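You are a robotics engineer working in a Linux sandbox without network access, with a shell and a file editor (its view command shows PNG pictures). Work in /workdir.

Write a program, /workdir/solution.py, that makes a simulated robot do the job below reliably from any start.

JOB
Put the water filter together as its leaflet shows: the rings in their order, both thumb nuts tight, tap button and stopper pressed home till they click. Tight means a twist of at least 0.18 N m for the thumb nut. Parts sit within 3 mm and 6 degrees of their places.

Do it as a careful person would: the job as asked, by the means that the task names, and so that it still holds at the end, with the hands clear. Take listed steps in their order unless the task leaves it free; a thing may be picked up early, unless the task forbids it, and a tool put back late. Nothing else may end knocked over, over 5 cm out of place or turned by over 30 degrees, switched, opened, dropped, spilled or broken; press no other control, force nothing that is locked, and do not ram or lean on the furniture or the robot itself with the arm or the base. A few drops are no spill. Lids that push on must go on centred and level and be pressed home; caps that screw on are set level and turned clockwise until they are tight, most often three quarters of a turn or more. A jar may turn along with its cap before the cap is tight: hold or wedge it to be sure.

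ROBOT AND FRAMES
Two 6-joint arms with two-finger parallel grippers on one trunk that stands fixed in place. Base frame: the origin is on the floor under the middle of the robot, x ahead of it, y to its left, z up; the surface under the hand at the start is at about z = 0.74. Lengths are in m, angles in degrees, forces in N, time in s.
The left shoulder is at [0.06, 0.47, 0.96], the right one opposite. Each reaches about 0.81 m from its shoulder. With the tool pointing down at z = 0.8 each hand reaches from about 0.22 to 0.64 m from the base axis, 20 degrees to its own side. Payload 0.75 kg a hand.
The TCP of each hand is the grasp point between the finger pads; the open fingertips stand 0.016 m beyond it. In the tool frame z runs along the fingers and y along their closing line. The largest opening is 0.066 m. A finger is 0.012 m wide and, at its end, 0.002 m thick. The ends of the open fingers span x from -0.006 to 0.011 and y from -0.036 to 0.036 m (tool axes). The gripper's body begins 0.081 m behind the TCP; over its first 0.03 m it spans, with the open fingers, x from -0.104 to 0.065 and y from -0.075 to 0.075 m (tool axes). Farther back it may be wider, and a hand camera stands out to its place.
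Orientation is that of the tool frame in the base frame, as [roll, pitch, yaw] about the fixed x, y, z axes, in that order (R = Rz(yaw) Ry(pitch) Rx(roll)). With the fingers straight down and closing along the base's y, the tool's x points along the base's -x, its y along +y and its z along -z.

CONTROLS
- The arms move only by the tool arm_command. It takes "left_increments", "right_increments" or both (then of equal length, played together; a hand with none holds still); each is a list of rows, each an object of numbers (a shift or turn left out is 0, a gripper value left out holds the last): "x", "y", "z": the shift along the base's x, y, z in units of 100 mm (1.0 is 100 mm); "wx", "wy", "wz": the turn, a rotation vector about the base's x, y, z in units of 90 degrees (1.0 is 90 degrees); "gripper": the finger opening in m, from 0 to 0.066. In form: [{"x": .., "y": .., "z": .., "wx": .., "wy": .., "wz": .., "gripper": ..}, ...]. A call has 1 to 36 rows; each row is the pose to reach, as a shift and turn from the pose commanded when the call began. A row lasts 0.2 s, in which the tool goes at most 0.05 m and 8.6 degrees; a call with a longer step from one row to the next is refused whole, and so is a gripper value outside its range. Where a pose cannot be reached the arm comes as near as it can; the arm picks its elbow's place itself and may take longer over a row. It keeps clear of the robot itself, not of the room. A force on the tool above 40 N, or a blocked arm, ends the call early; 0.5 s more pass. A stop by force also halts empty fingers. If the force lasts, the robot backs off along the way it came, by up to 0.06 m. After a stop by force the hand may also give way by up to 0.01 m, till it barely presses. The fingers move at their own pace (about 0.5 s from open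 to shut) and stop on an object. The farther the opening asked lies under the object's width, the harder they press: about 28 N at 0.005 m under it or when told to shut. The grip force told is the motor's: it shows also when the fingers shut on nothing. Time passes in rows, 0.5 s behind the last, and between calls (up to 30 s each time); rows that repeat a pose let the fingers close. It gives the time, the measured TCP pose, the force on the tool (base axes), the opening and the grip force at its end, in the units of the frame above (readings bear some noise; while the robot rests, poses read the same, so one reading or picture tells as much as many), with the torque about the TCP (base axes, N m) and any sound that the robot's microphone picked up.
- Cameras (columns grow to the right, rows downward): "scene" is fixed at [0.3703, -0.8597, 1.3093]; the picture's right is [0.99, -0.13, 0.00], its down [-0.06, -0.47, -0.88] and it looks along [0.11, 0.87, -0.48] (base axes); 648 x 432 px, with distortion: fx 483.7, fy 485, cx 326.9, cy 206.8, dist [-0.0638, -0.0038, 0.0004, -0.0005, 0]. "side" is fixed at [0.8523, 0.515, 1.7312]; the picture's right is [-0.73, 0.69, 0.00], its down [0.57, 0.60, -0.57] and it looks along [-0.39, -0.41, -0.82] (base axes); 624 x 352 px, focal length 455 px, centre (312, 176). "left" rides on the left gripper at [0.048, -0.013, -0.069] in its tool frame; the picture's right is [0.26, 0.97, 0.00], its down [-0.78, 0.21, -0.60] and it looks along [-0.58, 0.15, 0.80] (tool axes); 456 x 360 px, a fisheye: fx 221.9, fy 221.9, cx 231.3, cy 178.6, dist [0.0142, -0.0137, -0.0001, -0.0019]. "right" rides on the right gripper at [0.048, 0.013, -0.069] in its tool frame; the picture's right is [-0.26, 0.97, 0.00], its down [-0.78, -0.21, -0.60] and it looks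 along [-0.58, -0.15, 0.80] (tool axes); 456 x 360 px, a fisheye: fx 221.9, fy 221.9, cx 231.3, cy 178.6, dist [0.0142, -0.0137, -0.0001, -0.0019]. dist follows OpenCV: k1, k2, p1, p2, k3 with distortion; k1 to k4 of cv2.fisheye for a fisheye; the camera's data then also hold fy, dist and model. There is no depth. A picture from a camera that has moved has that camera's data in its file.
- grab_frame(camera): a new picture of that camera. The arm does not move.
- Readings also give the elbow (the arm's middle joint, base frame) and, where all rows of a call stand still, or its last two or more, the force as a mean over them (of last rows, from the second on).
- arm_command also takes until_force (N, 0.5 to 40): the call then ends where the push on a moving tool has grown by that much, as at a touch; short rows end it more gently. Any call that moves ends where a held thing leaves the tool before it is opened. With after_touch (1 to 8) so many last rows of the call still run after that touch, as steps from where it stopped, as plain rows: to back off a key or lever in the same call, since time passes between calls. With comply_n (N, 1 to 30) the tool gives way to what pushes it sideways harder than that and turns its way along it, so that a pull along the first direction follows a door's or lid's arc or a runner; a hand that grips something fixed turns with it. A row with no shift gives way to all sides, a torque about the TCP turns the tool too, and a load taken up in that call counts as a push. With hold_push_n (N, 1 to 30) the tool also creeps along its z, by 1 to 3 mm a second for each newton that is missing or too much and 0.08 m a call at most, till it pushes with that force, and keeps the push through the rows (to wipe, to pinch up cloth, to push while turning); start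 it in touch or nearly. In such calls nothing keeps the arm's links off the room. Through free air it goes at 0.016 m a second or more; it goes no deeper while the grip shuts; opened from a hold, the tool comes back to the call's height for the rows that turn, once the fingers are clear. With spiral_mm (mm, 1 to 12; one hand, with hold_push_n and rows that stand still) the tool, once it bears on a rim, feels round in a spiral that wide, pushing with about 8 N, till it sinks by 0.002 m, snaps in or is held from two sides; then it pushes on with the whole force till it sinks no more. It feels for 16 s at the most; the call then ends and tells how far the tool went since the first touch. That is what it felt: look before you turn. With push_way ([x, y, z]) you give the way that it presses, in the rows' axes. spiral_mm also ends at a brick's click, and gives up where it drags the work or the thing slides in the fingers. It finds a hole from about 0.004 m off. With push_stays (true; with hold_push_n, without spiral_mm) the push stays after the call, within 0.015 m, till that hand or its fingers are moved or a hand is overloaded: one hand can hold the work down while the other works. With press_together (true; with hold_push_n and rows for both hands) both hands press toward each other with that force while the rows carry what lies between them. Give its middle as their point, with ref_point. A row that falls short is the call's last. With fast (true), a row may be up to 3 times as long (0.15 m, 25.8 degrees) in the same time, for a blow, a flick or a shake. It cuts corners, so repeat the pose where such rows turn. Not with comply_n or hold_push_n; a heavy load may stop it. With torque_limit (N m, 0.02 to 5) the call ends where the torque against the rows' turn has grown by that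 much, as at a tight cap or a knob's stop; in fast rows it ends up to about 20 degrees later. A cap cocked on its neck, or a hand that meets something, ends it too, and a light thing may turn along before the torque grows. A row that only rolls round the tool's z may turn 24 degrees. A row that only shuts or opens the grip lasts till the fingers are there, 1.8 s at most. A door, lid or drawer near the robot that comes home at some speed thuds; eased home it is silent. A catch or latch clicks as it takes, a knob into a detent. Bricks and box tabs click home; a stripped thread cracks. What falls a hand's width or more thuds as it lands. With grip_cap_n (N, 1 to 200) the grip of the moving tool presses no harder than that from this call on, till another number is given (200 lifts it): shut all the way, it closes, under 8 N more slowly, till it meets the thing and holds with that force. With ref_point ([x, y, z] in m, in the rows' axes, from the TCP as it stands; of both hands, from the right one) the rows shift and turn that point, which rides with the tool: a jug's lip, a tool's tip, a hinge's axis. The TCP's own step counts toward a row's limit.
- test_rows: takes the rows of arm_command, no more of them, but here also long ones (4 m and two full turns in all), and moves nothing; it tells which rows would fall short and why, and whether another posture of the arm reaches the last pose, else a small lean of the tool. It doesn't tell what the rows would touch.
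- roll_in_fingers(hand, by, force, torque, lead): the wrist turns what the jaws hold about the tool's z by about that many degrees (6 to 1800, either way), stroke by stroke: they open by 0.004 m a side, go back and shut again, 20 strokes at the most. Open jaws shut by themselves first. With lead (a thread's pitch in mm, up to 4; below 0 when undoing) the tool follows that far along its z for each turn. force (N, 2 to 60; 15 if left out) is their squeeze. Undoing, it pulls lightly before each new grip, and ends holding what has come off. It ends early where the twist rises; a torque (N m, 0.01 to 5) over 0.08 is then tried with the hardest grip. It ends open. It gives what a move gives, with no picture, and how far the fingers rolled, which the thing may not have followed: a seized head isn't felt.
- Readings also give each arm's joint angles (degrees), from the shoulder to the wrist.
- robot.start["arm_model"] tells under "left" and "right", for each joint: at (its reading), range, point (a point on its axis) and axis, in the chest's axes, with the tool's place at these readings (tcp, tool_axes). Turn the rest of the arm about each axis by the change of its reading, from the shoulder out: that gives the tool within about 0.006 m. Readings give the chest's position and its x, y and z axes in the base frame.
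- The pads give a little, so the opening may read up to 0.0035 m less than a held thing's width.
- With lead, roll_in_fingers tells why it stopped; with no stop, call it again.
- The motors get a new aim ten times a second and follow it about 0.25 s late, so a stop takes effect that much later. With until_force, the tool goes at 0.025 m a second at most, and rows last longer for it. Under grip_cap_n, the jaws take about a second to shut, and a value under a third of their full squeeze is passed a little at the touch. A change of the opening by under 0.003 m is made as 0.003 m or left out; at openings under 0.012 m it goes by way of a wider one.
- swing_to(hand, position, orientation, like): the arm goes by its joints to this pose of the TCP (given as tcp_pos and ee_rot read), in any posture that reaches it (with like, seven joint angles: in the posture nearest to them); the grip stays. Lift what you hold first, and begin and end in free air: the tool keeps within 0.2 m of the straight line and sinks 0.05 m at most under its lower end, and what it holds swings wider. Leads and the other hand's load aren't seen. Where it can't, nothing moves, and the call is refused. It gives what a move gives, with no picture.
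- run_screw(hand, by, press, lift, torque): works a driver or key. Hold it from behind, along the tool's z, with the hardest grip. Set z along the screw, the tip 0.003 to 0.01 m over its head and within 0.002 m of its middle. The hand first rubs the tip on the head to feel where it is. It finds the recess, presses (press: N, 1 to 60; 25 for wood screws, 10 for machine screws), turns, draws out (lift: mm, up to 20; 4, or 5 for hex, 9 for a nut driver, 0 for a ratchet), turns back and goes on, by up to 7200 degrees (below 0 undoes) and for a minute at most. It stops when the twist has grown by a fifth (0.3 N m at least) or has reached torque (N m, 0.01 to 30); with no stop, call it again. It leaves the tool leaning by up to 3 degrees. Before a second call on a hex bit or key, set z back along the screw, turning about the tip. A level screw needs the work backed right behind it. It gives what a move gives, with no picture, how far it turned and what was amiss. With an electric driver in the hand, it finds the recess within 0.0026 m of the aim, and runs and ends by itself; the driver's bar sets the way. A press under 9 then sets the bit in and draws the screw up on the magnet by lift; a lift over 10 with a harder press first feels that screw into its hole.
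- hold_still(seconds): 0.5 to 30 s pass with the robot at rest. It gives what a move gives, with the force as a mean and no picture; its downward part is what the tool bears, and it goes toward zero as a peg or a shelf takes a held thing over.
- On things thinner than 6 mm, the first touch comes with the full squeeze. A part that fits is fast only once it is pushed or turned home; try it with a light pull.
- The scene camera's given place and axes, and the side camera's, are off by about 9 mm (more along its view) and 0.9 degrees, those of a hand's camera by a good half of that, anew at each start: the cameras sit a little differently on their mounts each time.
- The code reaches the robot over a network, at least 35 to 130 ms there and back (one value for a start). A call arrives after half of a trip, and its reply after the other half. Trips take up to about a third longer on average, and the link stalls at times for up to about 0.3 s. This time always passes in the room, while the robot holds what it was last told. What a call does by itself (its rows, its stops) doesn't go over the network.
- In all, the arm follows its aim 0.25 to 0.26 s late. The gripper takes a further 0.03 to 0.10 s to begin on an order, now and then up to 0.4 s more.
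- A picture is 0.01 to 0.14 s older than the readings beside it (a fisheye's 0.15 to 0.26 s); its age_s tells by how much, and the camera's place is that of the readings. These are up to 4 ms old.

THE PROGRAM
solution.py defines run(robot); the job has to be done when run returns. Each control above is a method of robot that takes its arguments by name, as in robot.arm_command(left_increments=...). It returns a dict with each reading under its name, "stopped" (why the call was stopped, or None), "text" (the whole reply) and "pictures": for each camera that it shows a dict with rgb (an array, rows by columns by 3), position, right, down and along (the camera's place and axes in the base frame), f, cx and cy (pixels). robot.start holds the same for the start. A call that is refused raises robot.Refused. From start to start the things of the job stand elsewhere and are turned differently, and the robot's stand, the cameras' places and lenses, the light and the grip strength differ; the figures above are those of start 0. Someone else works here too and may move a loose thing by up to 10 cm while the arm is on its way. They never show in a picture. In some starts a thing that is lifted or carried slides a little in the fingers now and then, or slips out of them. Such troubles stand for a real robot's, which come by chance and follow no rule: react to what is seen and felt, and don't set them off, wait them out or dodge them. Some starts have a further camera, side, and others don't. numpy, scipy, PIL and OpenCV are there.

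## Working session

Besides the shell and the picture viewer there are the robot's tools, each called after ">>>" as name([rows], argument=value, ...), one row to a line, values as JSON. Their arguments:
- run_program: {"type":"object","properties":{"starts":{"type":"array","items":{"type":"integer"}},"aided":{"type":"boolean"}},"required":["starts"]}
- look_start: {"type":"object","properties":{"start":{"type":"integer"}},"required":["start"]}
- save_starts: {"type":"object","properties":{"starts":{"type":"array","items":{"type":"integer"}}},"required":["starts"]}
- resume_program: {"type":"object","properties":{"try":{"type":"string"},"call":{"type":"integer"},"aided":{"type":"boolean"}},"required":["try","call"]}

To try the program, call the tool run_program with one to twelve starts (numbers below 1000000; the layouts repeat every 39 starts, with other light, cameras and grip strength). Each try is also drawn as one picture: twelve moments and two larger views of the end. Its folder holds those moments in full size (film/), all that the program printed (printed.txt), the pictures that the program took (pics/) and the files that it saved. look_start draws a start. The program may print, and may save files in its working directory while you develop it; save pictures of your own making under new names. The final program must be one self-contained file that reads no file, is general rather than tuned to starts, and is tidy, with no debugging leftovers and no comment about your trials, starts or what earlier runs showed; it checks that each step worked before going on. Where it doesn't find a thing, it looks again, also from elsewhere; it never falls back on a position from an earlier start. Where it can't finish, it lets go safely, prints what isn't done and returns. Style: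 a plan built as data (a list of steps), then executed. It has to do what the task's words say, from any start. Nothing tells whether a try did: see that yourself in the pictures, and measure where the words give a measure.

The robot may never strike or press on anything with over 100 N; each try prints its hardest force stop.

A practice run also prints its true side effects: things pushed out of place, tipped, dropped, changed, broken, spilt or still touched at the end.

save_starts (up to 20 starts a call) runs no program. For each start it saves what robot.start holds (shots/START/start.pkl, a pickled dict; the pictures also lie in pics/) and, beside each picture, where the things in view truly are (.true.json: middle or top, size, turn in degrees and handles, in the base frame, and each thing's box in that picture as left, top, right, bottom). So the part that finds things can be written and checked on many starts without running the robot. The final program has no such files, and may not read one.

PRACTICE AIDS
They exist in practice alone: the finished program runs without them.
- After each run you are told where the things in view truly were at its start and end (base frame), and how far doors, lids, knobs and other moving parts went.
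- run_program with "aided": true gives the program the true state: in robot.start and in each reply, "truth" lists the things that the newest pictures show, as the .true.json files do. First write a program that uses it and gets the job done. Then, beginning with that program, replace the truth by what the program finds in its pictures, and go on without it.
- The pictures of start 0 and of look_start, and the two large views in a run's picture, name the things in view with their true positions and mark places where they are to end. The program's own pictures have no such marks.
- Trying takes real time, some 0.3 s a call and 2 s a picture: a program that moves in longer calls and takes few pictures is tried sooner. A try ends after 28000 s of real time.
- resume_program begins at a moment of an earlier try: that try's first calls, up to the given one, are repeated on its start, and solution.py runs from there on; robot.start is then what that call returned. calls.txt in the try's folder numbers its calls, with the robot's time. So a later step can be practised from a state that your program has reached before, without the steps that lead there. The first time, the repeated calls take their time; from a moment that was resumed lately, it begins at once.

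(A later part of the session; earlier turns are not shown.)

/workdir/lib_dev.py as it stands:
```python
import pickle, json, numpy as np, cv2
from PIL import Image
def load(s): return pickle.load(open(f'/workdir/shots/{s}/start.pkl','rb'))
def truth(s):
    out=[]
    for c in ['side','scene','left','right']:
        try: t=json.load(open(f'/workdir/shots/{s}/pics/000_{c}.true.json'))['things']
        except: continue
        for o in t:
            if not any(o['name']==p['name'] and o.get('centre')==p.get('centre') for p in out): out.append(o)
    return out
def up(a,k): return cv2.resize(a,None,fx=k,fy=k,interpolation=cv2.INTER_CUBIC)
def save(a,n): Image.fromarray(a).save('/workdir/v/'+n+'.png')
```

View /workdir/v/scene0.png

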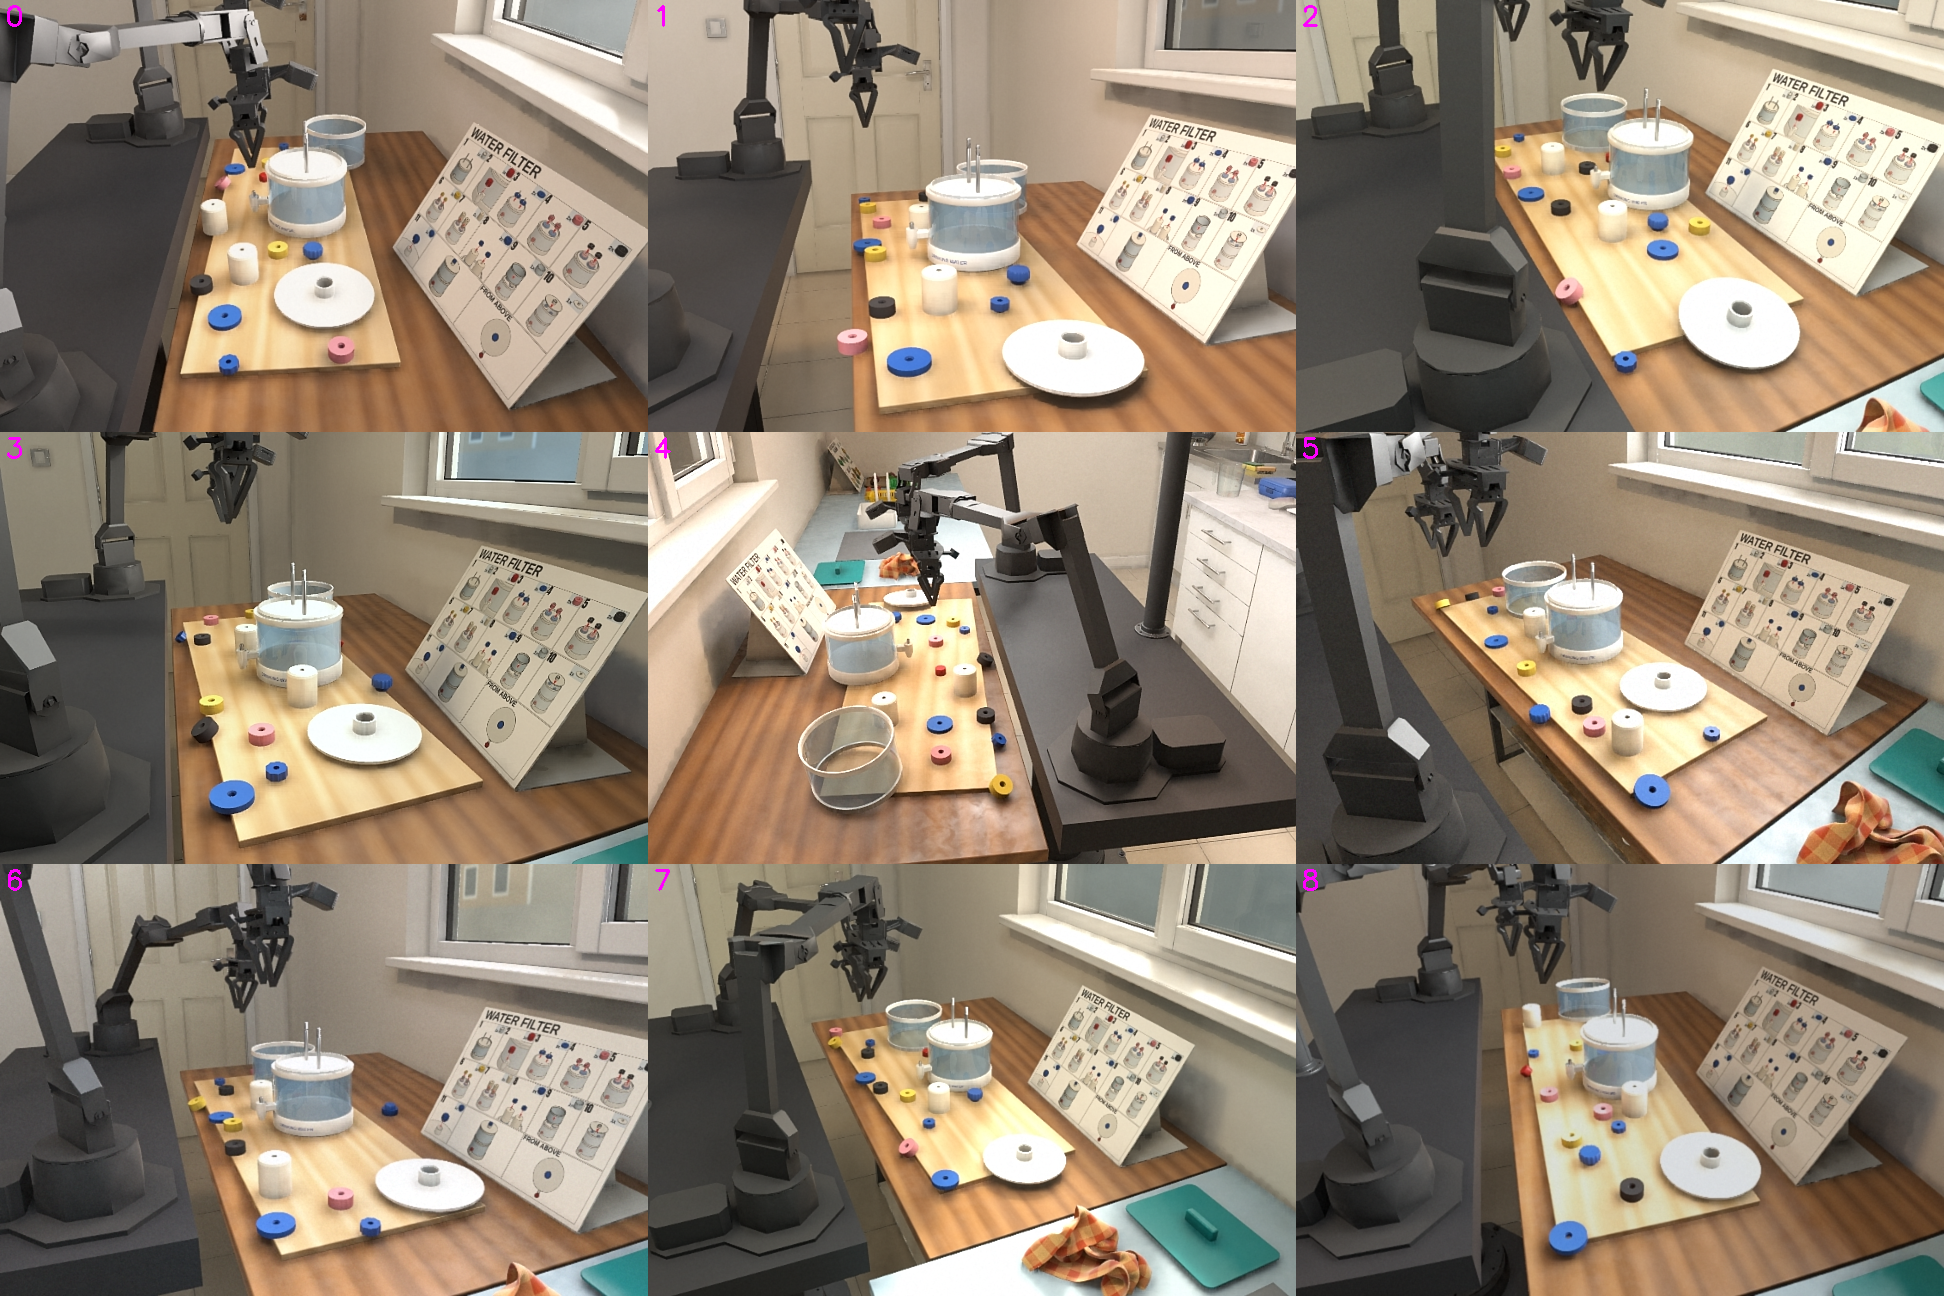

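View /workdir/v/side0.png

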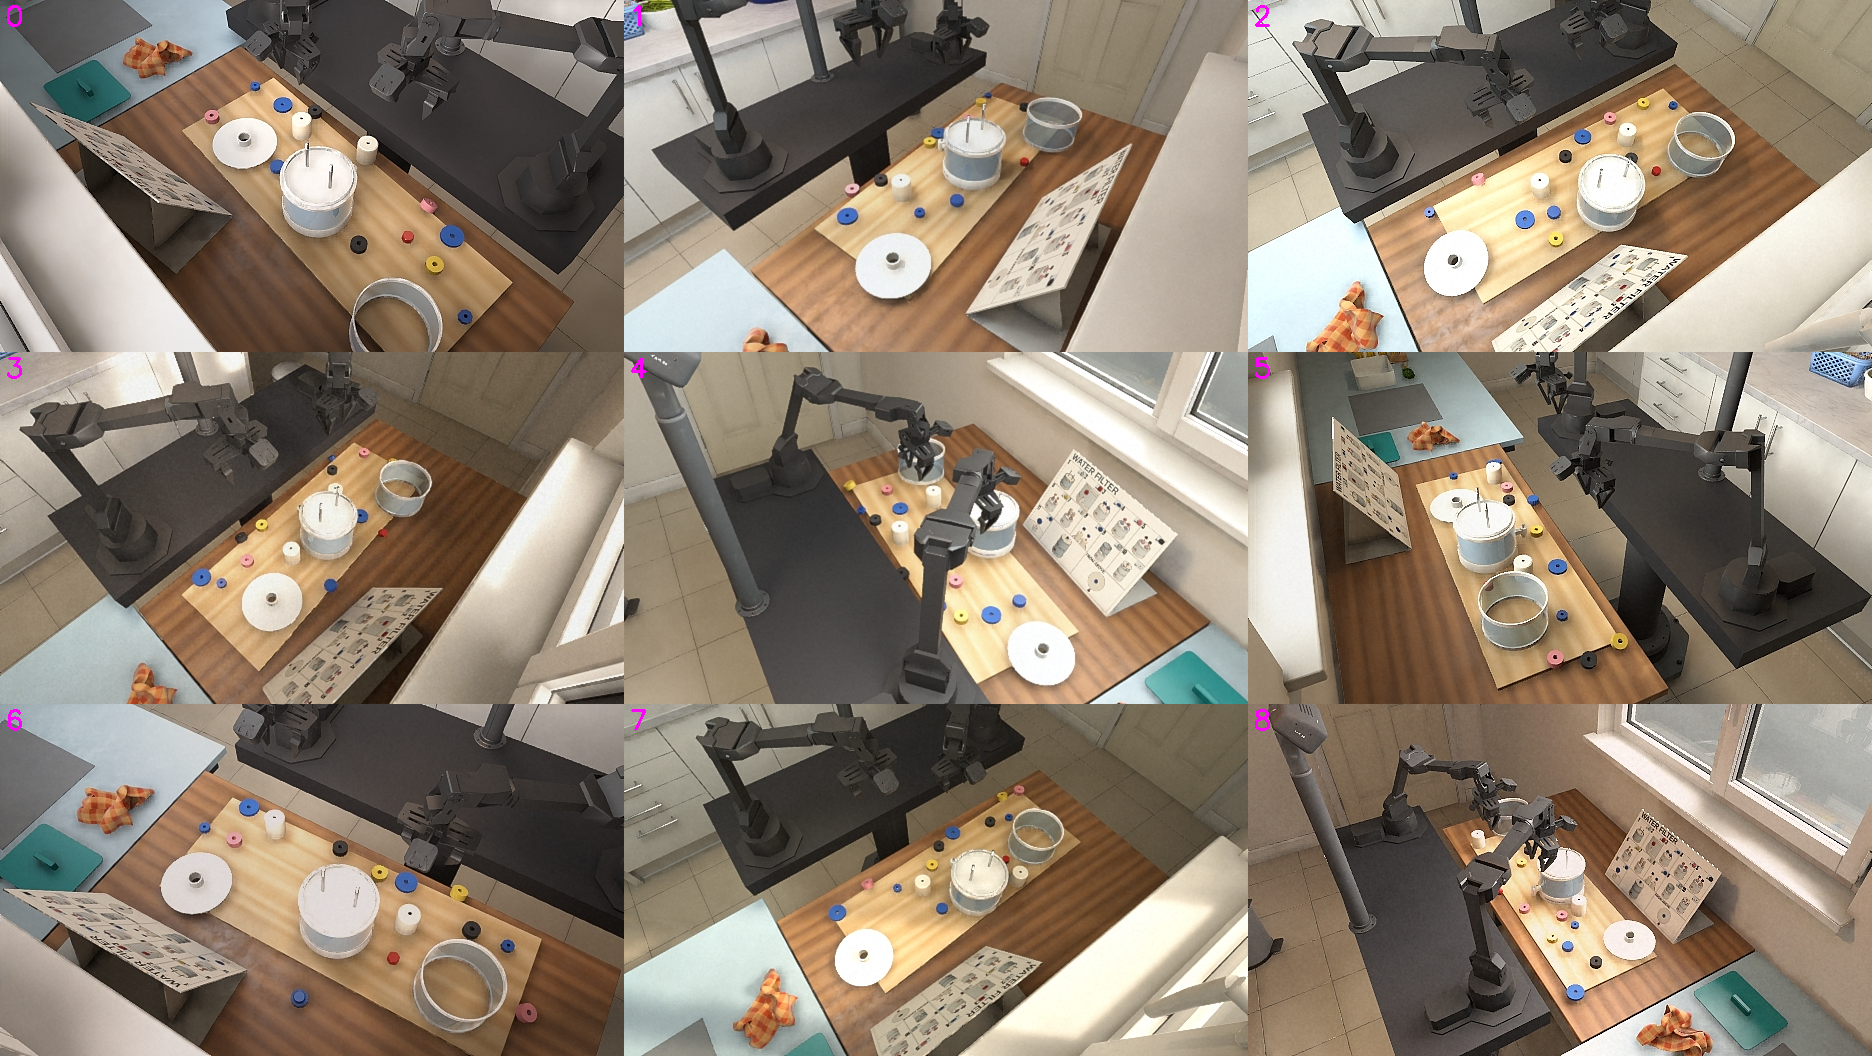

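```bash
cd /workdir; python3 -c "
from lib_dev import *
import collections
R=collections.defaultdict(list)
for s in range(39):
    t=truth(s)
    names=collections.Counter(o['name'] for o in t)
    print(s,len(t),[(o['name'],o['centre'],o['tilt']) for o in t if o['tilt']>1 or abs(o['foot_top_z'][0]-0.752)>0.0015])
    for o in t: R[o['name']].append(o['centre']+o['size'])
np.set_printoptions(precision=3,suppress=True,linewidth=200)
for k,v in R.items():
    v=np.array(v); print(k,len(v),v.min(0),v.max(0))
"
```

```text
0 16 [('mineral ring', [0.235, 0.287, 0.759], 37)]
1 16 [('mineral ring', [0.285, -0.307, 0.749], 0)]
2 16 [('mineral ring', [0.234, -0.245, 0.758], 31), ('tank lid', [0.432, -0.416, 0.767], 8), ('thumb nut', [0.25, -0.414, 0.748], 0)]
3 16 [('carbon ring', [0.229, -0.221, 0.758], 31), ('thumb nut', [0.208, 0.272, 0.752], 43)]
4 16 [('upper tank', [0.512, 0.365, 0.804], 8), ('carbon ring', [0.212, -0.05, 0.757], 26), ('sand ring', [0.243, 0.423, 0.758], 29), ('tank lid', [0.397, -0.478, 0.768], 8), ('thumb nut', [0.227, 0.281, 0.752], 31)]
5 16 [('carbon ring', [0.478, 0.426, 0.755], 18), ('rubber seat', [0.404, -0.49, 0.752], 16), ('sand ring', [0.384, 0.412, 0.758], 33), ('filler stopper', [0.36, -0.214, 0.753], 4)]
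6 16 [('mineral ring', [0.451, 0.355, 0.755], 19), ('sand ring', [0.248, 0.117, 0.755], 20), ('filler stopper', [0.675, -0.084, 0.752], 180)]
7 16 [('mineral ring', [0.35, -0.274, 0.759], 34), ('sand ring', [0.32, 0.368, 0.757], 26)]
8 16 [('upper tank', [0.503, 0.357, 0.802], 7)]
9 16 [('carbon ring', [0.367, 0.501, 0.755], 19)]
10 16 [('mineral ring', [0.218, 0.473, 0.759], 36), ('upper tank', [0.572, 0.316, 0.803], 7), ('carbon ring', [0.24, -0.194, 0.758], 30), ('thumb nut', [0.366, -0.408, 0.754], 90), ('filler stopper', [0.581, 0.122, 0.753], 4)]
11 16 [('mineral ring', [0.316, 0.198, 0.759], 37), ('carbon ring', [0.49, -0.44, 0.757], 28), ('thumb nut', [0.49, 0.459, 0.753], 53), ('filler stopper', [0.667, -0.11, 0.757], 51)]
12 16 [('mineral ring', [0.272, 0.204, 0.758], 30), ('mineral ring', [0.295, -0.445, 0.759], 34), ('sand ring', [0.31, 0.448, 0.758], 32), ('sand ring', [0.27, -0.063, 0.759], 33), ('filler stopper', [0.62, 0.067, 0.757], 53)]
13 16 [('ceramic candle', [0.244, 0.421, 0.778], 17), ('mineral ring', [0.223, -0.461, 0.756], 21)]
14 16 [('rubber seat', [0.266, -0.399, 0.754], 20), ('mineral ring', [0.266, -0.313, 0.758], 30), ('thumb nut', [0.325, 0.401, 0.751], 24), ('filler stopper', [0.62, -0.214, 0.753], 4)]
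15 16 [('rubber seat', [0.272, 0.028, 0.756], 25), ('sand ring', [0.262, 0.129, 0.756], 25), ('thumb nut', [0.329, -0.492, 0.748], 0), ('filler stopper', [0.618, -0.077, 0.753], 4)]
16 16 [('upper tank', [0.557, 0.352, 0.804], 8), ('mineral ring', [0.215, -0.289, 0.756], 23), ('carbon ring', [0.349, -0.386, 0.756], 21), ('thumb nut', [0.419, 0.523, 0.751], 24)]
17 16 [('rubber seat', [0.263, -0.047, 0.753], 18), ('carbon ring', [0.267, 0.38, 0.758], 31), ('ceramic candle', [0.626, -0.011, 0.778], 17), ('mineral ring', [0.26, -0.293, 0.756], 23)]
18 16 [('mineral ring', [0.263, 0.081, 0.759], 35), ('mineral ring', [0.377, -0.577, 0.755], 18), ('sand ring', [0.264, -0.034, 0.758], 30)]
19 16 [('rubber seat', [0.22, 0.224, 0.755], 24), ('carbon ring', [0.221, -0.057, 0.758], 30), ('thumb nut', [0.306, 0.52, 0.753], 50)]
20 16 []
21 16 [('rubber seat', [0.274, 0.039, 0.754], 20), ('rubber seat', [0.298, -0.425, 0.753], 18)]
22 16 [('mineral ring', [0.699, -0.204, 0.758], 29), ('thumb nut', [0.5, 0.475, 0.748], 0)]
23 16 [('carbon ring', [0.308, 0.521, 0.755], 20), ('rubber seat', [0.288, -0.38, 0.755], 23), ('carbon ring', [0.258, -0.122, 0.757], 28), ('thumb nut', [0.268, 0.405, 0.751], 25), ('filler stopper', [0.677, 0.19, 0.752], 180)]
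24 16 [('sand ring', [0.43, 0.423, 0.755], 18)]
25 16 [('sand ring', [0.284, -0.04, 0.759], 36), ('thumb nut', [0.247, 0.387, 0.754], 90), ('thumb nut', [0.336, -0.496, 0.751], 26)]
26 16 [('upper tank', [0.608, 0.159, 0.803], 8), ('rubber seat', [0.275, -0.449, 0.754], 20), ('carbon ring', [0.323, -0.525, 0.758], 29), ('thumb nut', [0.303, 0.407, 0.748], 180), ('filler stopper', [0.666, -0.13, 0.752], 180)]
27 16 []
28 16 [('rubber seat', [0.26, 0.041, 0.753], 18), ('rubber seat', [0.25, -0.469, 0.755], 23), ('sand ring', [0.25, -0.115, 0.756], 21), ('ceramic candle', [0.208, -0.042, 0.767], 90), ('thumb nut', [0.34, 0.417, 0.748], 0)]
29 16 [('rubber seat', [0.267, -0.04, 0.754], 20), ('thumb nut', [0.248, 0.238, 0.754], 90), ('filler stopper', [0.66, -0.079, 0.752], 180)]
30 16 [('rubber seat', [0.344, 0.194, 0.754], 21), ('rubber seat', [0.333, -0.426, 0.755], 22), ('mineral ring', [0.328, -0.349, 0.757], 24), ('ceramic candle', [0.445, -0.455, 0.778], 17)]
31 16 [('upper tank', [0.535, 0.421, 0.803], 8), ('thumb nut', [0.328, 0.3, 0.751], 24)]
32 16 [('rubber seat', [0.305, 0.189, 0.755], 22), ('rubber seat', [0.284, -0.062, 0.754], 20), ('carbon ring', [0.466, -0.396, 0.755], 18)]
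33 16 [('rubber seat', [0.319, 0.04, 0.755], 22), ('mineral ring', [0.361, -0.509, 0.756], 21), ('carbon ring', [0.313, -0.101, 0.758], 32), ('sand ring', [0.656, -0.183, 0.758], 31)]
34 16 [('carbon ring', [0.443, 0.415, 0.757], 26), ('rubber seat', [0.271, -0.452, 0.755], 24), ('filler stopper', [0.619, -0.187, 0.753], 4)]
35 16 [('mineral ring', [0.214, -0.059, 0.758], 30), ('mineral ring', [0.214, -0.262, 0.757], 26), ('carbon ring', [0.234, -0.447, 0.758], 32), ('thumb nut', [0.325, 0.46, 0.748], 0), ('filler stopper', [0.569, -0.18, 0.757], 33)]
36 16 [('mineral ring', [0.317, 0.165, 0.757], 28), ('sand ring', [0.312, -0.1, 0.758], 29)]
37 16 [('rubber seat', [0.27, -0.489, 0.755], 23), ('filler stopper', [0.626, -0.242, 0.757], 51)]
38 16 [('carbon ring', [0.359, -0.442, 0.757], 28), ('sand ring', [0.337, 0.351, 0.759], 35), ('thumb nut', [0.47, 0.455, 0.751], 26)]
filter base 39 [ 0.396 -0.115  0.861  0.176  0.215  0.219] [0.608 0.096 0.861 0.176 0.215 0.219]
rubber seat 78 [ 0.22  -0.539  0.752  0.056  0.056  0.009] [0.657 0.379 0.756 0.056 0.056 0.009]
mineral ring 78 [ 0.211 -0.577  0.749  0.04   0.04   0.018] [0.699 0.485 0.761 0.04  0.04  0.018]
upper tank 39 [0.446 0.154 0.802 0.172 0.172 0.105] [0.641 0.428 0.804 0.172 0.172 0.105]
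carbon ring 78 [ 0.212 -0.525  0.755  0.04   0.04   0.018] [0.656 0.521 0.761 0.04  0.04  0.018]
ceramic candle 78 [ 0.208 -0.487  0.767  0.054  0.054  0.062] [0.638 0.421 0.783 0.054 0.054 0.062]
sand ring 78 [ 0.21  -0.444  0.755  0.04   0.04   0.018] [0.656 0.484 0.761 0.04  0.04  0.018]
tank lid 39 [ 0.397 -0.478  0.767  0.176  0.176  0.034] [ 0.635 -0.186  0.769  0.176  0.176  0.034]
thumb nut 78 [ 0.208 -0.543  0.748  0.03   0.03   0.016] [0.586 0.523 0.76  0.03  0.03  0.016]
filler stopper 39 [ 0.292 -0.488  0.752  0.04   0.04   0.025] [0.677 0.19  0.764 0.04  0.04  0.025]
```

View /workdir/v/scene18.png

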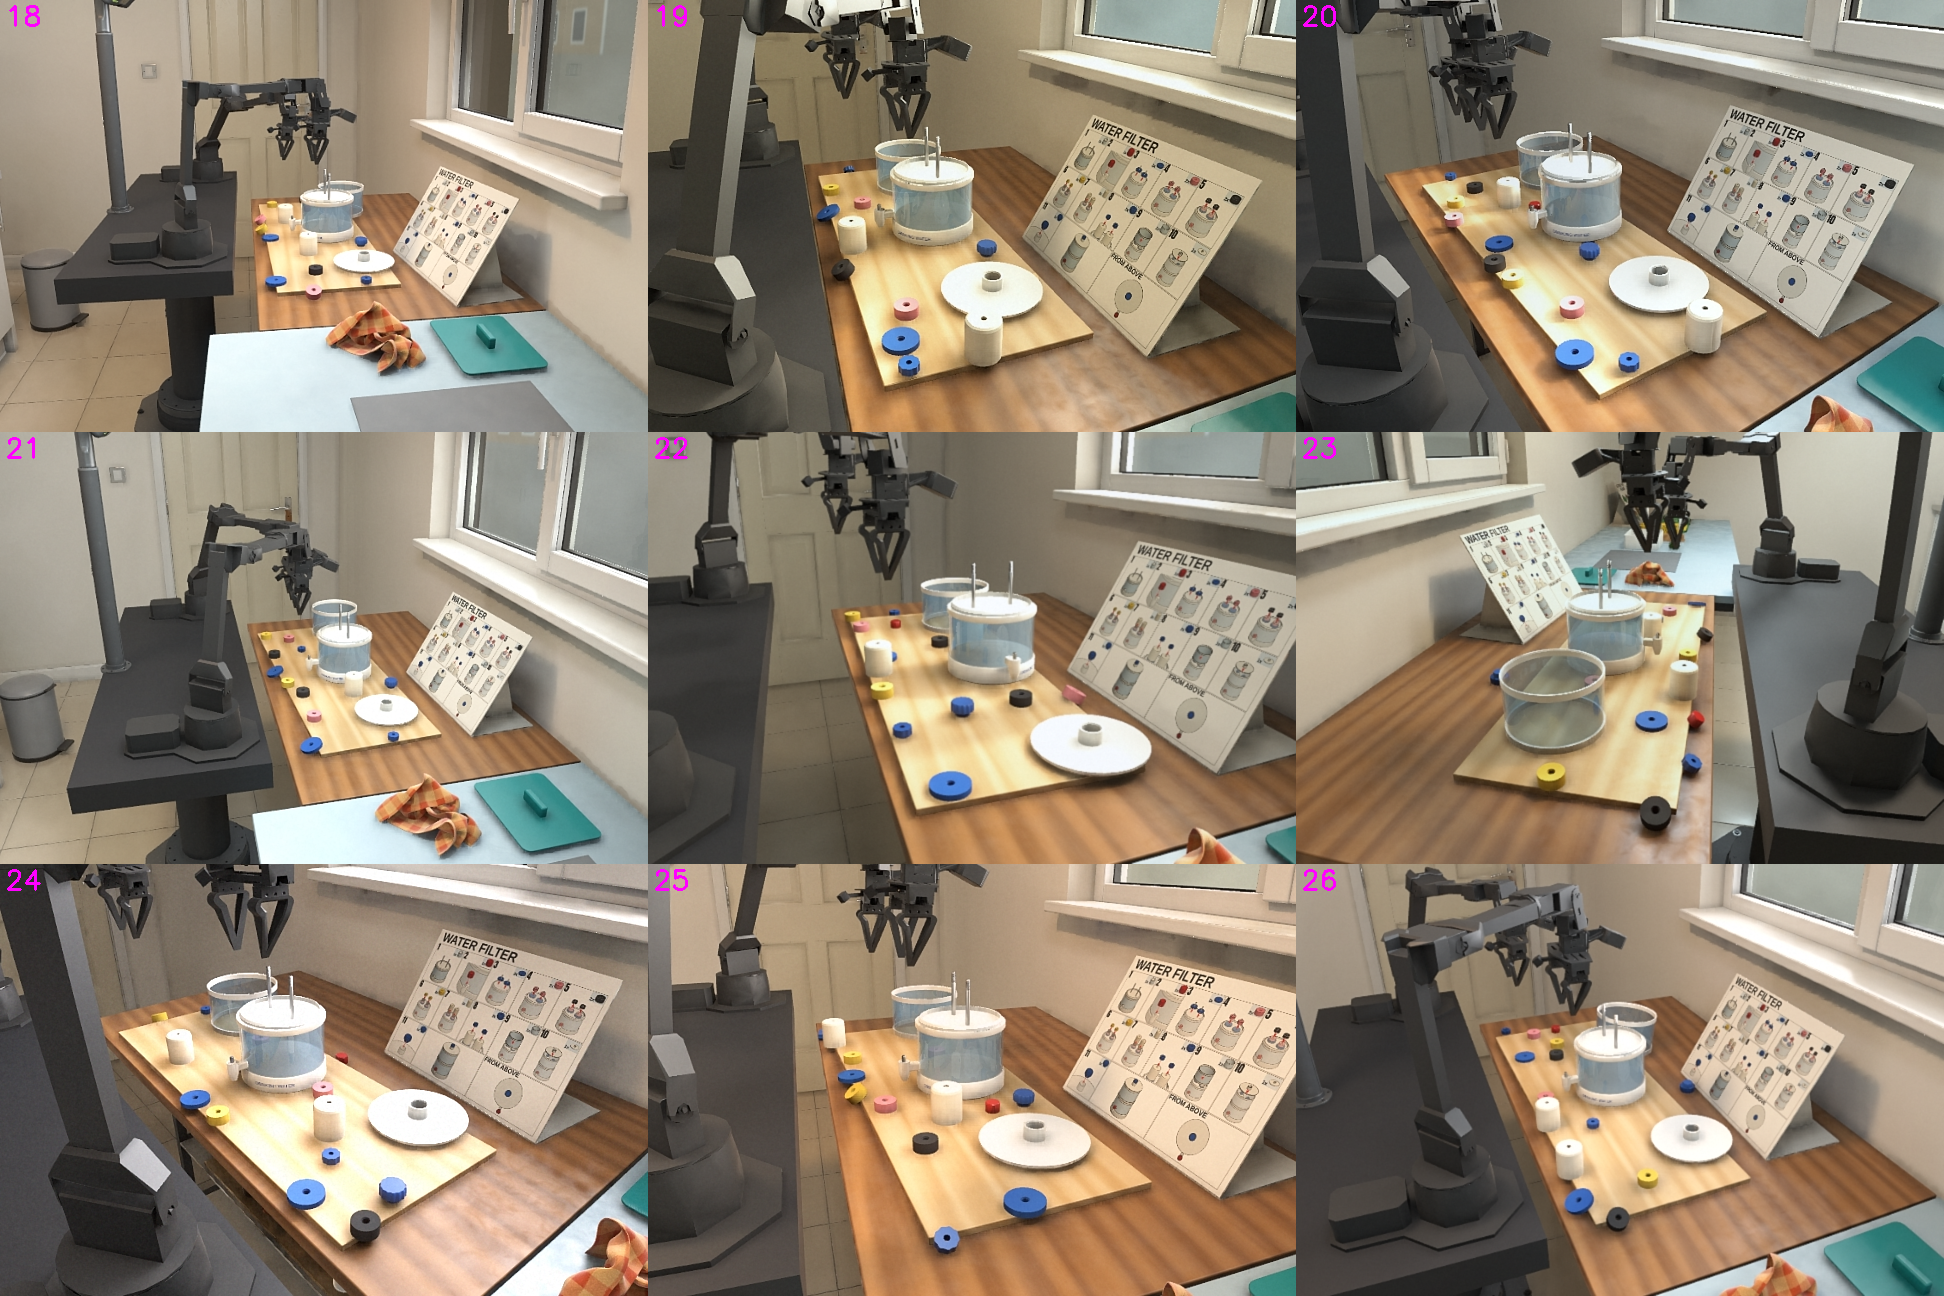

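```bash
cd /workdir
python3 -c "
from lib_dev import *
ims=[]
for s in range(39):
    p=load(s)['pictures']; a=p['scene']['rgb']
    x,y=(420,0) if p['scene']['position'][1]<0 else (40,0)
    a=a[40:330,x:x+228].copy(); cv2.putText(a,str(s),(5,25),0,0.7,(255,0,255),2); ims.append(a)
ims.append(ims[0]*0)
save(np.vstack([np.hstack(ims[i:i+8]) for i in range(0,40,8)]),'a')
"
cat > solution.py <<'E'
import time, pickle, os, numpy as np
def run(robot):
    print(os.getcwd(), os.listdir('.'))
    print([a for a in dir(robot) if not a.startswith('_')])
    t=time.time()
    log=[]
    def call(name,**k):
        t=time.time()
        r=getattr(robot,name)(**k)
        print(name, 'real',round(time.time()-t,2), list(r.get('pictures',{}).keys()), r.get('stopped'))
        print(r['text'])
        log.append((name,k,r))
        return r
    r=call('arm_command',right_increments=[dict(z=-0.2*i,y=-0.1*i) for i in range(1,6)])
    print(r.keys()); print(r.get('truth'))
    r=call('grab_frame',camera='right')
    print(r.keys()); print(r.get('truth'))
    r=call('hold_still',seconds=1.0)
    r=call('test_rows',right_increments=[dict(x=3.0),dict(x=4.0),dict(x=4.0,wy=-0.5)])
    print(r.keys())
    r=call('arm_command',right_increments=[dict(gripper=0.0)]*4)
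    r=call('grab_frame',camera='right')
    r=call('arm_command',right_increments=[dict(gripper=0.03)]*4)
    r=call('grab_frame',camera='right')
    pickle.dump(log,open('log.pkl','wb'))
E
```

```text
(no output)
```

View /workdir/v/a.png

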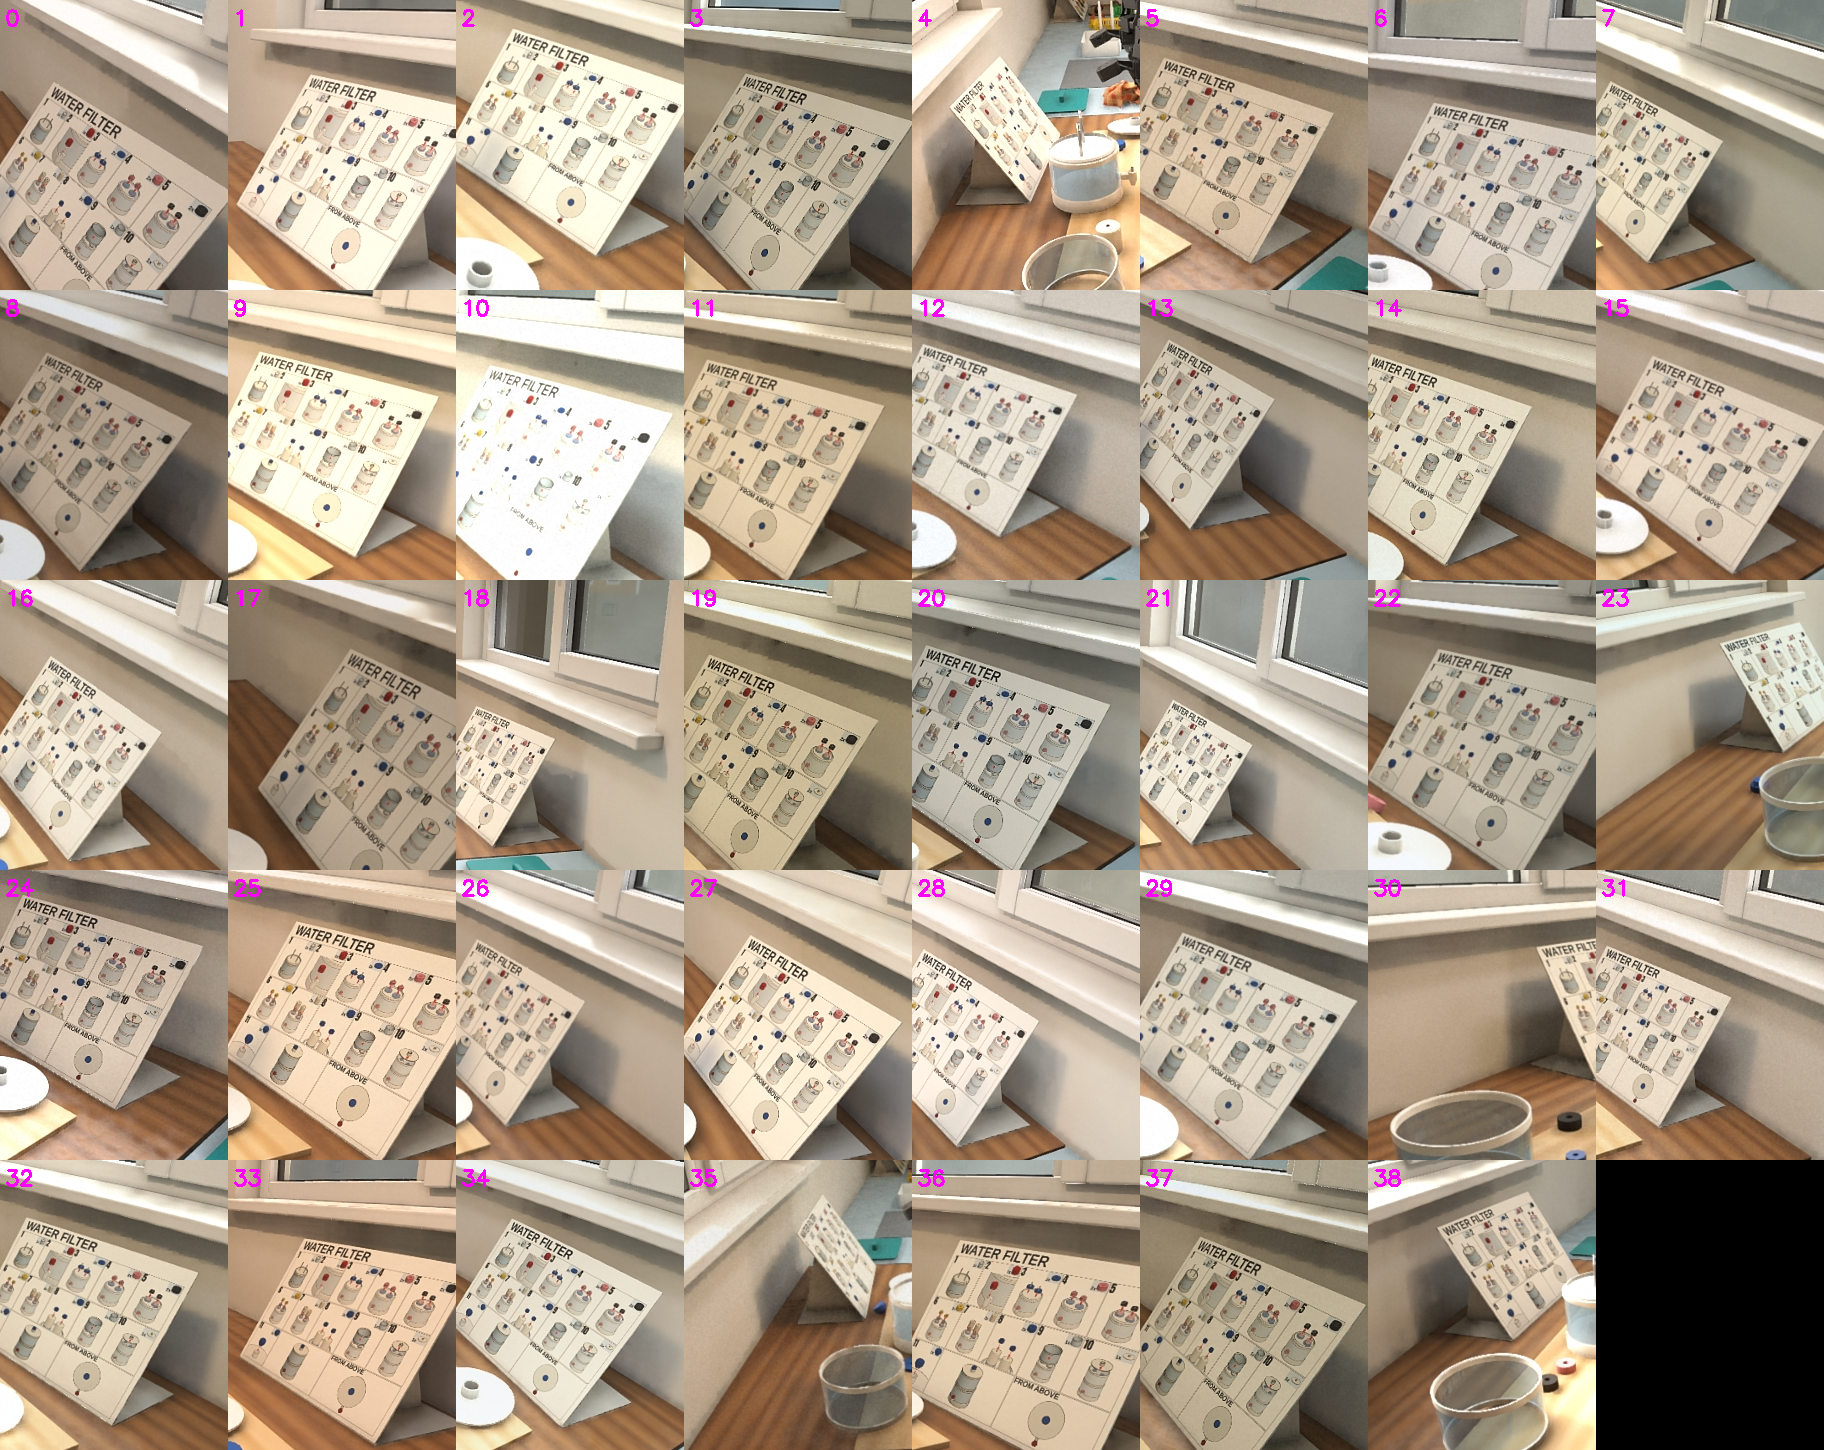

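>>> run_program(starts=[0], aided=true)

```text
start 0: the program ran to its end; ended at 7 s after 8 calls; force stops 0; side effects: none; picture: runs/003_start0/film.png
truly, at the start (base frame, m): filter base middle [0.417, 0.096, 0.861], turned -93.0 degrees; rubber seat middle [0.262, 0.379, 0.756], turned 15.0 degrees; mineral ring middle [0.235, 0.287, 0.759], turned 17.0 degrees; upper tank middle [0.547, 0.428, 0.804], turned -121.0 degrees; carbon ring middle [0.443, 0.241, 0.761], turned -71.0 degrees; ceramic candle middle [0.234, 0.073, 0.783], turned 157.0 degrees; rubber seat middle [0.271, -0.223, 0.756], turned -120.0 degrees; mineral ring middle [0.453, -0.323, 0.761], turned -106.0 degrees; carbon ring middle [0.224, -0.136, 0.761], turned 73.0 degrees; sand ring middle [0.356, 0.396, 0.761], turned 104.0 degrees; sand ring middle [0.366, -0.04, 0.761], turned -144.0 degrees; ceramic candle middle [0.301, -0.109, 0.783], turned -176.0 degrees; tank lid middle [0.443, -0.186, 0.769], turned -93.0 degrees; thumb nut middle [0.403, 0.515, 0.76], turned -81.0 degrees; thumb nut middle [0.284, -0.334, 0.76], turned -125.0 degrees; filler stopper middle [0.435, -0.058, 0.764], turned -111.0 degrees
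truly, at the end (base frame, m): filter base middle [0.417, 0.096, 0.861], turned -93.0 degrees; rubber seat middle [0.262, 0.379, 0.756], turned 15.0 degrees; mineral ring middle [0.235, 0.287, 0.759], turned 17.0 degrees; upper tank middle [0.547, 0.428, 0.804], turned -121.0 degrees; carbon ring middle [0.443, 0.241, 0.761], turned -71.0 degrees; ceramic candle middle [0.234, 0.073, 0.783], turned 157.0 degrees; rubber seat middle [0.271, -0.223, 0.756], turned -120.0 degrees; mineral ring middle [0.453, -0.323, 0.761], turned -106.0 degrees; carbon ring middle [0.224, -0.136, 0.761], turned 73.0 degrees; sand ring middle [0.356, 0.396, 0.761], turned 104.0 degrees; sand ring middle [0.366, -0.04, 0.761], turned -144.0 degrees; ceramic candle middle [0.301, -0.109, 0.783], turned -176.0 degrees; tank lid middle [0.443, -0.186, 0.769], turned -93.0 degrees; thumb nut middle [0.403, 0.515, 0.76], turned -81.0 degrees; thumb nut middle [0.284, -0.334, 0.76], turned -125.0 degrees; filler stopper middle [0.435, -0.058, 0.764], turned -111.0 degrees
8, 0.9041]
right_ee_rot: [-179.0, -1.2, -179.6]
right_force: [5.6, 8.4, -0.4]
right_mean force: [5.95, 7.94, -0.68]
right_moment: [-0.05, 0.08, -0.12]
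right_opening: 0.066
right_grasp_force: 0.1
right_joint angles: [48.9, 17.3, 0.0, 97.4, 0.2, 66.9, 48.4]
right_elbow: [0.156, -0.36, 1.2291]
chest position: [-0.0, -0.0001, 0.9601]
chest axes: [[1.0, 0.0, 0.0], [0.0, 1.0, 0.0], [0.0, 0.0, 1.0]]
test_rows real 0.12 [] None
right hand would fall short: row 1, 2, 3 (row 1: the arm is stretched; short by 0.077 m and 0.0 degrees; no clear posture reaches the last pose from here; it does with the tool turned by [15.0, -21.0, 15.0] degrees about the base axes)
dict_keys(['stopped', 'text', 'right hand would fall short', 'truth', 'pictures'])
arm_command real 0.4 [] None
time: 5.2
left_tcp_pos: [0.2948, 0.197, 1.0952]
left_ee_rot: [179.3, -0.7, 179.9]
left_force: [1.7, -2.5, 1.4]
left_mean force: [1.82, -2.63, 1.92]
left_moment: [0.11, 0.04, 0.05]
left_opening: 0.066
left_grasp_force: 0.0
left_joint angles: [49.2, 1.2, 0.0, 81.8, 0.1, 98.0, 49.1]
left_elbow: [0.1031, 0.4198, 1.259]
right_tcp_pos: [0.3307, -0.1585, 0.9029]
right_ee_rot: [-179.0, -1.1, -179.6]
right_force: [5.8, 7.6, -1.1]
right_mean force: [6.18, 8.52, -1.11]
right_moment: [-0.13, 0.01, -0.12]
right_opening: 0.0
right_grasp_force: 22.1
right_joint angles: [48.9, 17.2, 0.0, 97.7, 0.2, 66.6, 48.4]
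right_elbow: [0.156, -0.36, 1.2291]
right joints allow a turn about the tool's z of: [120.0, -220.0]
chest position: [-0.0, -0.0001, 0.9601]
chest axes: [[1.0, 0.0, 0.0], [0.0, 1.0, 0.0], [0.0, 0.0, 1.0]]
grab_frame real 0.56 ['right'] None
taken
arm_command real 0.34 [] None
time: 7.0
left_tcp_pos: [0.2948, 0.197, 1.0952]
left_ee_rot: [179.3, -0.7, 179.9]
left_force: [2.4, -2.4, 1.8]
left_mean force: [1.89, -2.21, 1.83]
left_moment: [0.12, 0.04, 0.03]
left_opening: 0.066
left_grasp_force: 0.0
left_joint angles: [49.2, 1.2, 0.0, 81.8, 0.1, 98.0, 49.1]
left_elbow: [0.1031, 0.4198, 1.259]
right_tcp_pos: [0.3305, -0.1596, 0.9031]
right_ee_rot: [-178.8, -1.2, -179.6]
right_force: [4.4, 6.2, -1.6]
right_mean force: [4.72, 6.39, -1.76]
right_moment: [-0.09, 0.01, -0.03]
right_opening: 0.03
right_grasp_force: 0.0
right_joint angles: [48.9, 17.2, 0.0, 97.7, 0.1, 66.8, 48.4]
right_elbow: [0.156, -0.36, 1.2291]
right joints allow a turn about the tool's z of: [120.0, -220.0]
chest position: [-0.0, -0.0001, 0.9601]
chest axes: [[1.0, 0.0, 0.0], [0.0, 1.0, 0.0], [0.0, 0.0, 1.0]]
grab_frame real 0.42 ['right'] None
taken
```

```bash
cd /workdir; ls runs runs/003_start0 runs/003_start0/pics; head -c 3500 runs/003_start0/printed.txt; cat runs/003_start0/calls.txt
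```

```text
runs:
003_start0

runs/003_start0:
calls.txt
film
film.png
log.pkl
pics
printed.txt
solution.py

runs/003_start0/pics:
000_left.json
000_left.png
000_right.json
000_right.png
000_scene.json
000_scene.png
000_side.json
000_side.png
002_right.json
002_right.png
007_right.json
007_right.png
009_right.json
009_right.png
/workdir/runs/003_start0 ['.link', 'solution.py', 'printed.txt', 'pics']
['Refused', 'start']
arm_command real 0.4 [] None
time: 1.6
left_tcp_pos: [0.2949, 0.1969, 1.0953]
left_ee_rot: [179.3, -0.7, 179.9]
left_force: [1.6, -3.0, 2.7]
left_moment: [0.14, 0.07, 0.04]
left_opening: 0.066
left_grasp_force: 0.0
left_joint angles: [49.3, 1.2, 0.0, 81.8, 0.1, 98.0, 49.1]
left_elbow: [0.1031, 0.4198, 1.259]
right_tcp_pos: [0.3308, -0.1578, 0.9046]
right_ee_rot: [-178.9, -1.2, -179.6]
right_force: [6.2, 6.6, -0.3]
right_moment: [-0.04, 0.1, -0.14]
right_opening: 0.066
right_grasp_force: 0.1
right_joint angles: [48.9, 17.3, 0.0, 97.3, 0.2, 67.1, 48.4]
right_elbow: [0.156, -0.36, 1.2291]
right joints allow a turn about the tool's z of: [120.0, -220.0]
chest position: [-0.0, -0.0001, 0.9601]
chest axes: [[1.0, 0.0, 0.0], [0.0, 1.0, 0.0], [0.0, 0.0, 1.0]]
dict_keys(['stopped', 'text', 'time', 'left_tcp_pos', 'left_ee_rot', 'left_force', 'left_moment', 'left_opening', 'left_grasp_force', 'left_joint angles', 'left_elbow', 'right_tcp_pos', 'right_ee_rot', 'right_force', 'right_moment', 'right_opening', 'right_grasp_force', 'right_joint angles', 'right_elbow', "right joints allow a turn about the tool's z of", 'chest position', 'chest axes', 'truth', 'pictures'])
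[{'name': 'filter base', 'centre': [0.417, 0.096, 0.861], 'size': [0.176, 0.215, 0.219], 'yaw': -93.0, 'tilt': 0, 'foot_top_z': [0.752, 0.971]}, {'name': 'rubber seat', 'centre': [0.262, 0.379, 0.756], 'size': [0.056, 0.056, 0.009], 'yaw': 15.0, 'tilt': 0, 'foot_top_z': [0.752, 0.761]}, {'name': 'mineral ring', 'centre': [0.235, 0.287, 0.759], 'size': [0.04, 0.04, 0.018], 'yaw': 17.0, 'tilt': 37, 'foot_top_z': [0.737, 0.781]}, {'name': 'upper tank', 'centre': [0.547, 0.428, 0.804], 'size': [0.172, 0.172, 0.105], 'yaw': -121.0, 'tilt': 0, 'foot_top_z': [0.752, 0.857]}, {'name': 'carbon ring', 'centre': [0.443, 0.241, 0.761], 'size': [0.04, 0.04, 0.018], 'yaw': -71.0, 'tilt': 0, 'foot_top_z': [0.752, 0.77]}, {'name': 'ceramic candle', 'centre': [0.234, 0.073, 0.783], 'size': [0.054, 0.054, 0.062], 'yaw': 157.0, 'tilt': 0, 'foot_top_z': [0.752, 0.814]}, {'name': 'rubber seat', 'centre': [0.271, -0.223, 0.756], 'size': [0.056, 0.056, 0.009], 'yaw': -120.0, 'tilt': 0, 'foot_top_z': [0.752, 0.761]}, {'name': 'mineral ring', 'centre': [0.453, -0.323, 0.761], 'size': [0.04, 0.04, 0.018], 'yaw': -106.0, 'tilt': 0, 'foot_top_z': [0.752, 0.77]}, {'name': 'carbon ring', 'centre': [0.224, -0.136, 0.761], 'size': [0.04, 0.04, 0.018], 'yaw': 73.0, 'tilt': 0, 'foot_top_z': [0.752, 0.77]}, {'name': 'sand ring', 'centre': [0.356, 0.396, 0.761], 'size': [0.04, 0.04, 0.018], 'yaw': 104.0, 'tilt': 0, 'foot_top_z': [0.752, 0.77]}, {'name': 'sand ring', 'centre': [0.366, -0.04, 0.761], 'size': [0.04, 0.04, 0.018], 'yaw': -144.0, 'tilt': 0, 'foot_top_z': [0.752, 0.77]}, {'name': 'ceramic candle', 'centre': [0.301, -0.109, 0.783], 'size': [0.054, 0.054, 0.062], 'yaw': -176.0, 'tilt': 0, 'foot_top_z': [0.752, 0.814]}, {'name': 'tank lid', 'centre': [0.443, -0.186, 0.769], 'size': [0.176, 0.176, 0.034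], 'yaw': -93.0, 'tilt': 0, 'foot_top_z': [0.752, 0.786]}, {'name': 'thumb nut', 'centre': [0.403, 0.515, 0.76], 'size': [0.03, 0.03, 0.016], 'yaw': -81.0, 'tilt': 0, 'foot_top_z': [0.752, 0.768]}, {'name': 'thumb nut', 'centre': [0.284, -0.334, 0.76], 'size': [0.03, 0.03, 0.016], 'yaw': -125.0, 'tilt': 0, 'foot_top_z': [0.752, 0.768]}, {'name': 'filler stopper', 'centre': [0.435, -0.058, 0.764], 'size': [0.04, 0.04, 0.0251 1.6 s arm_command
2 1.7 s grab_frame
3 3.3 s hold_still
4 3.4 s test_rows
5 5.2 s arm_command
6 5.4 s grab_frame
7 7.0 s arm_command
8 7.1 s grab_frame
```

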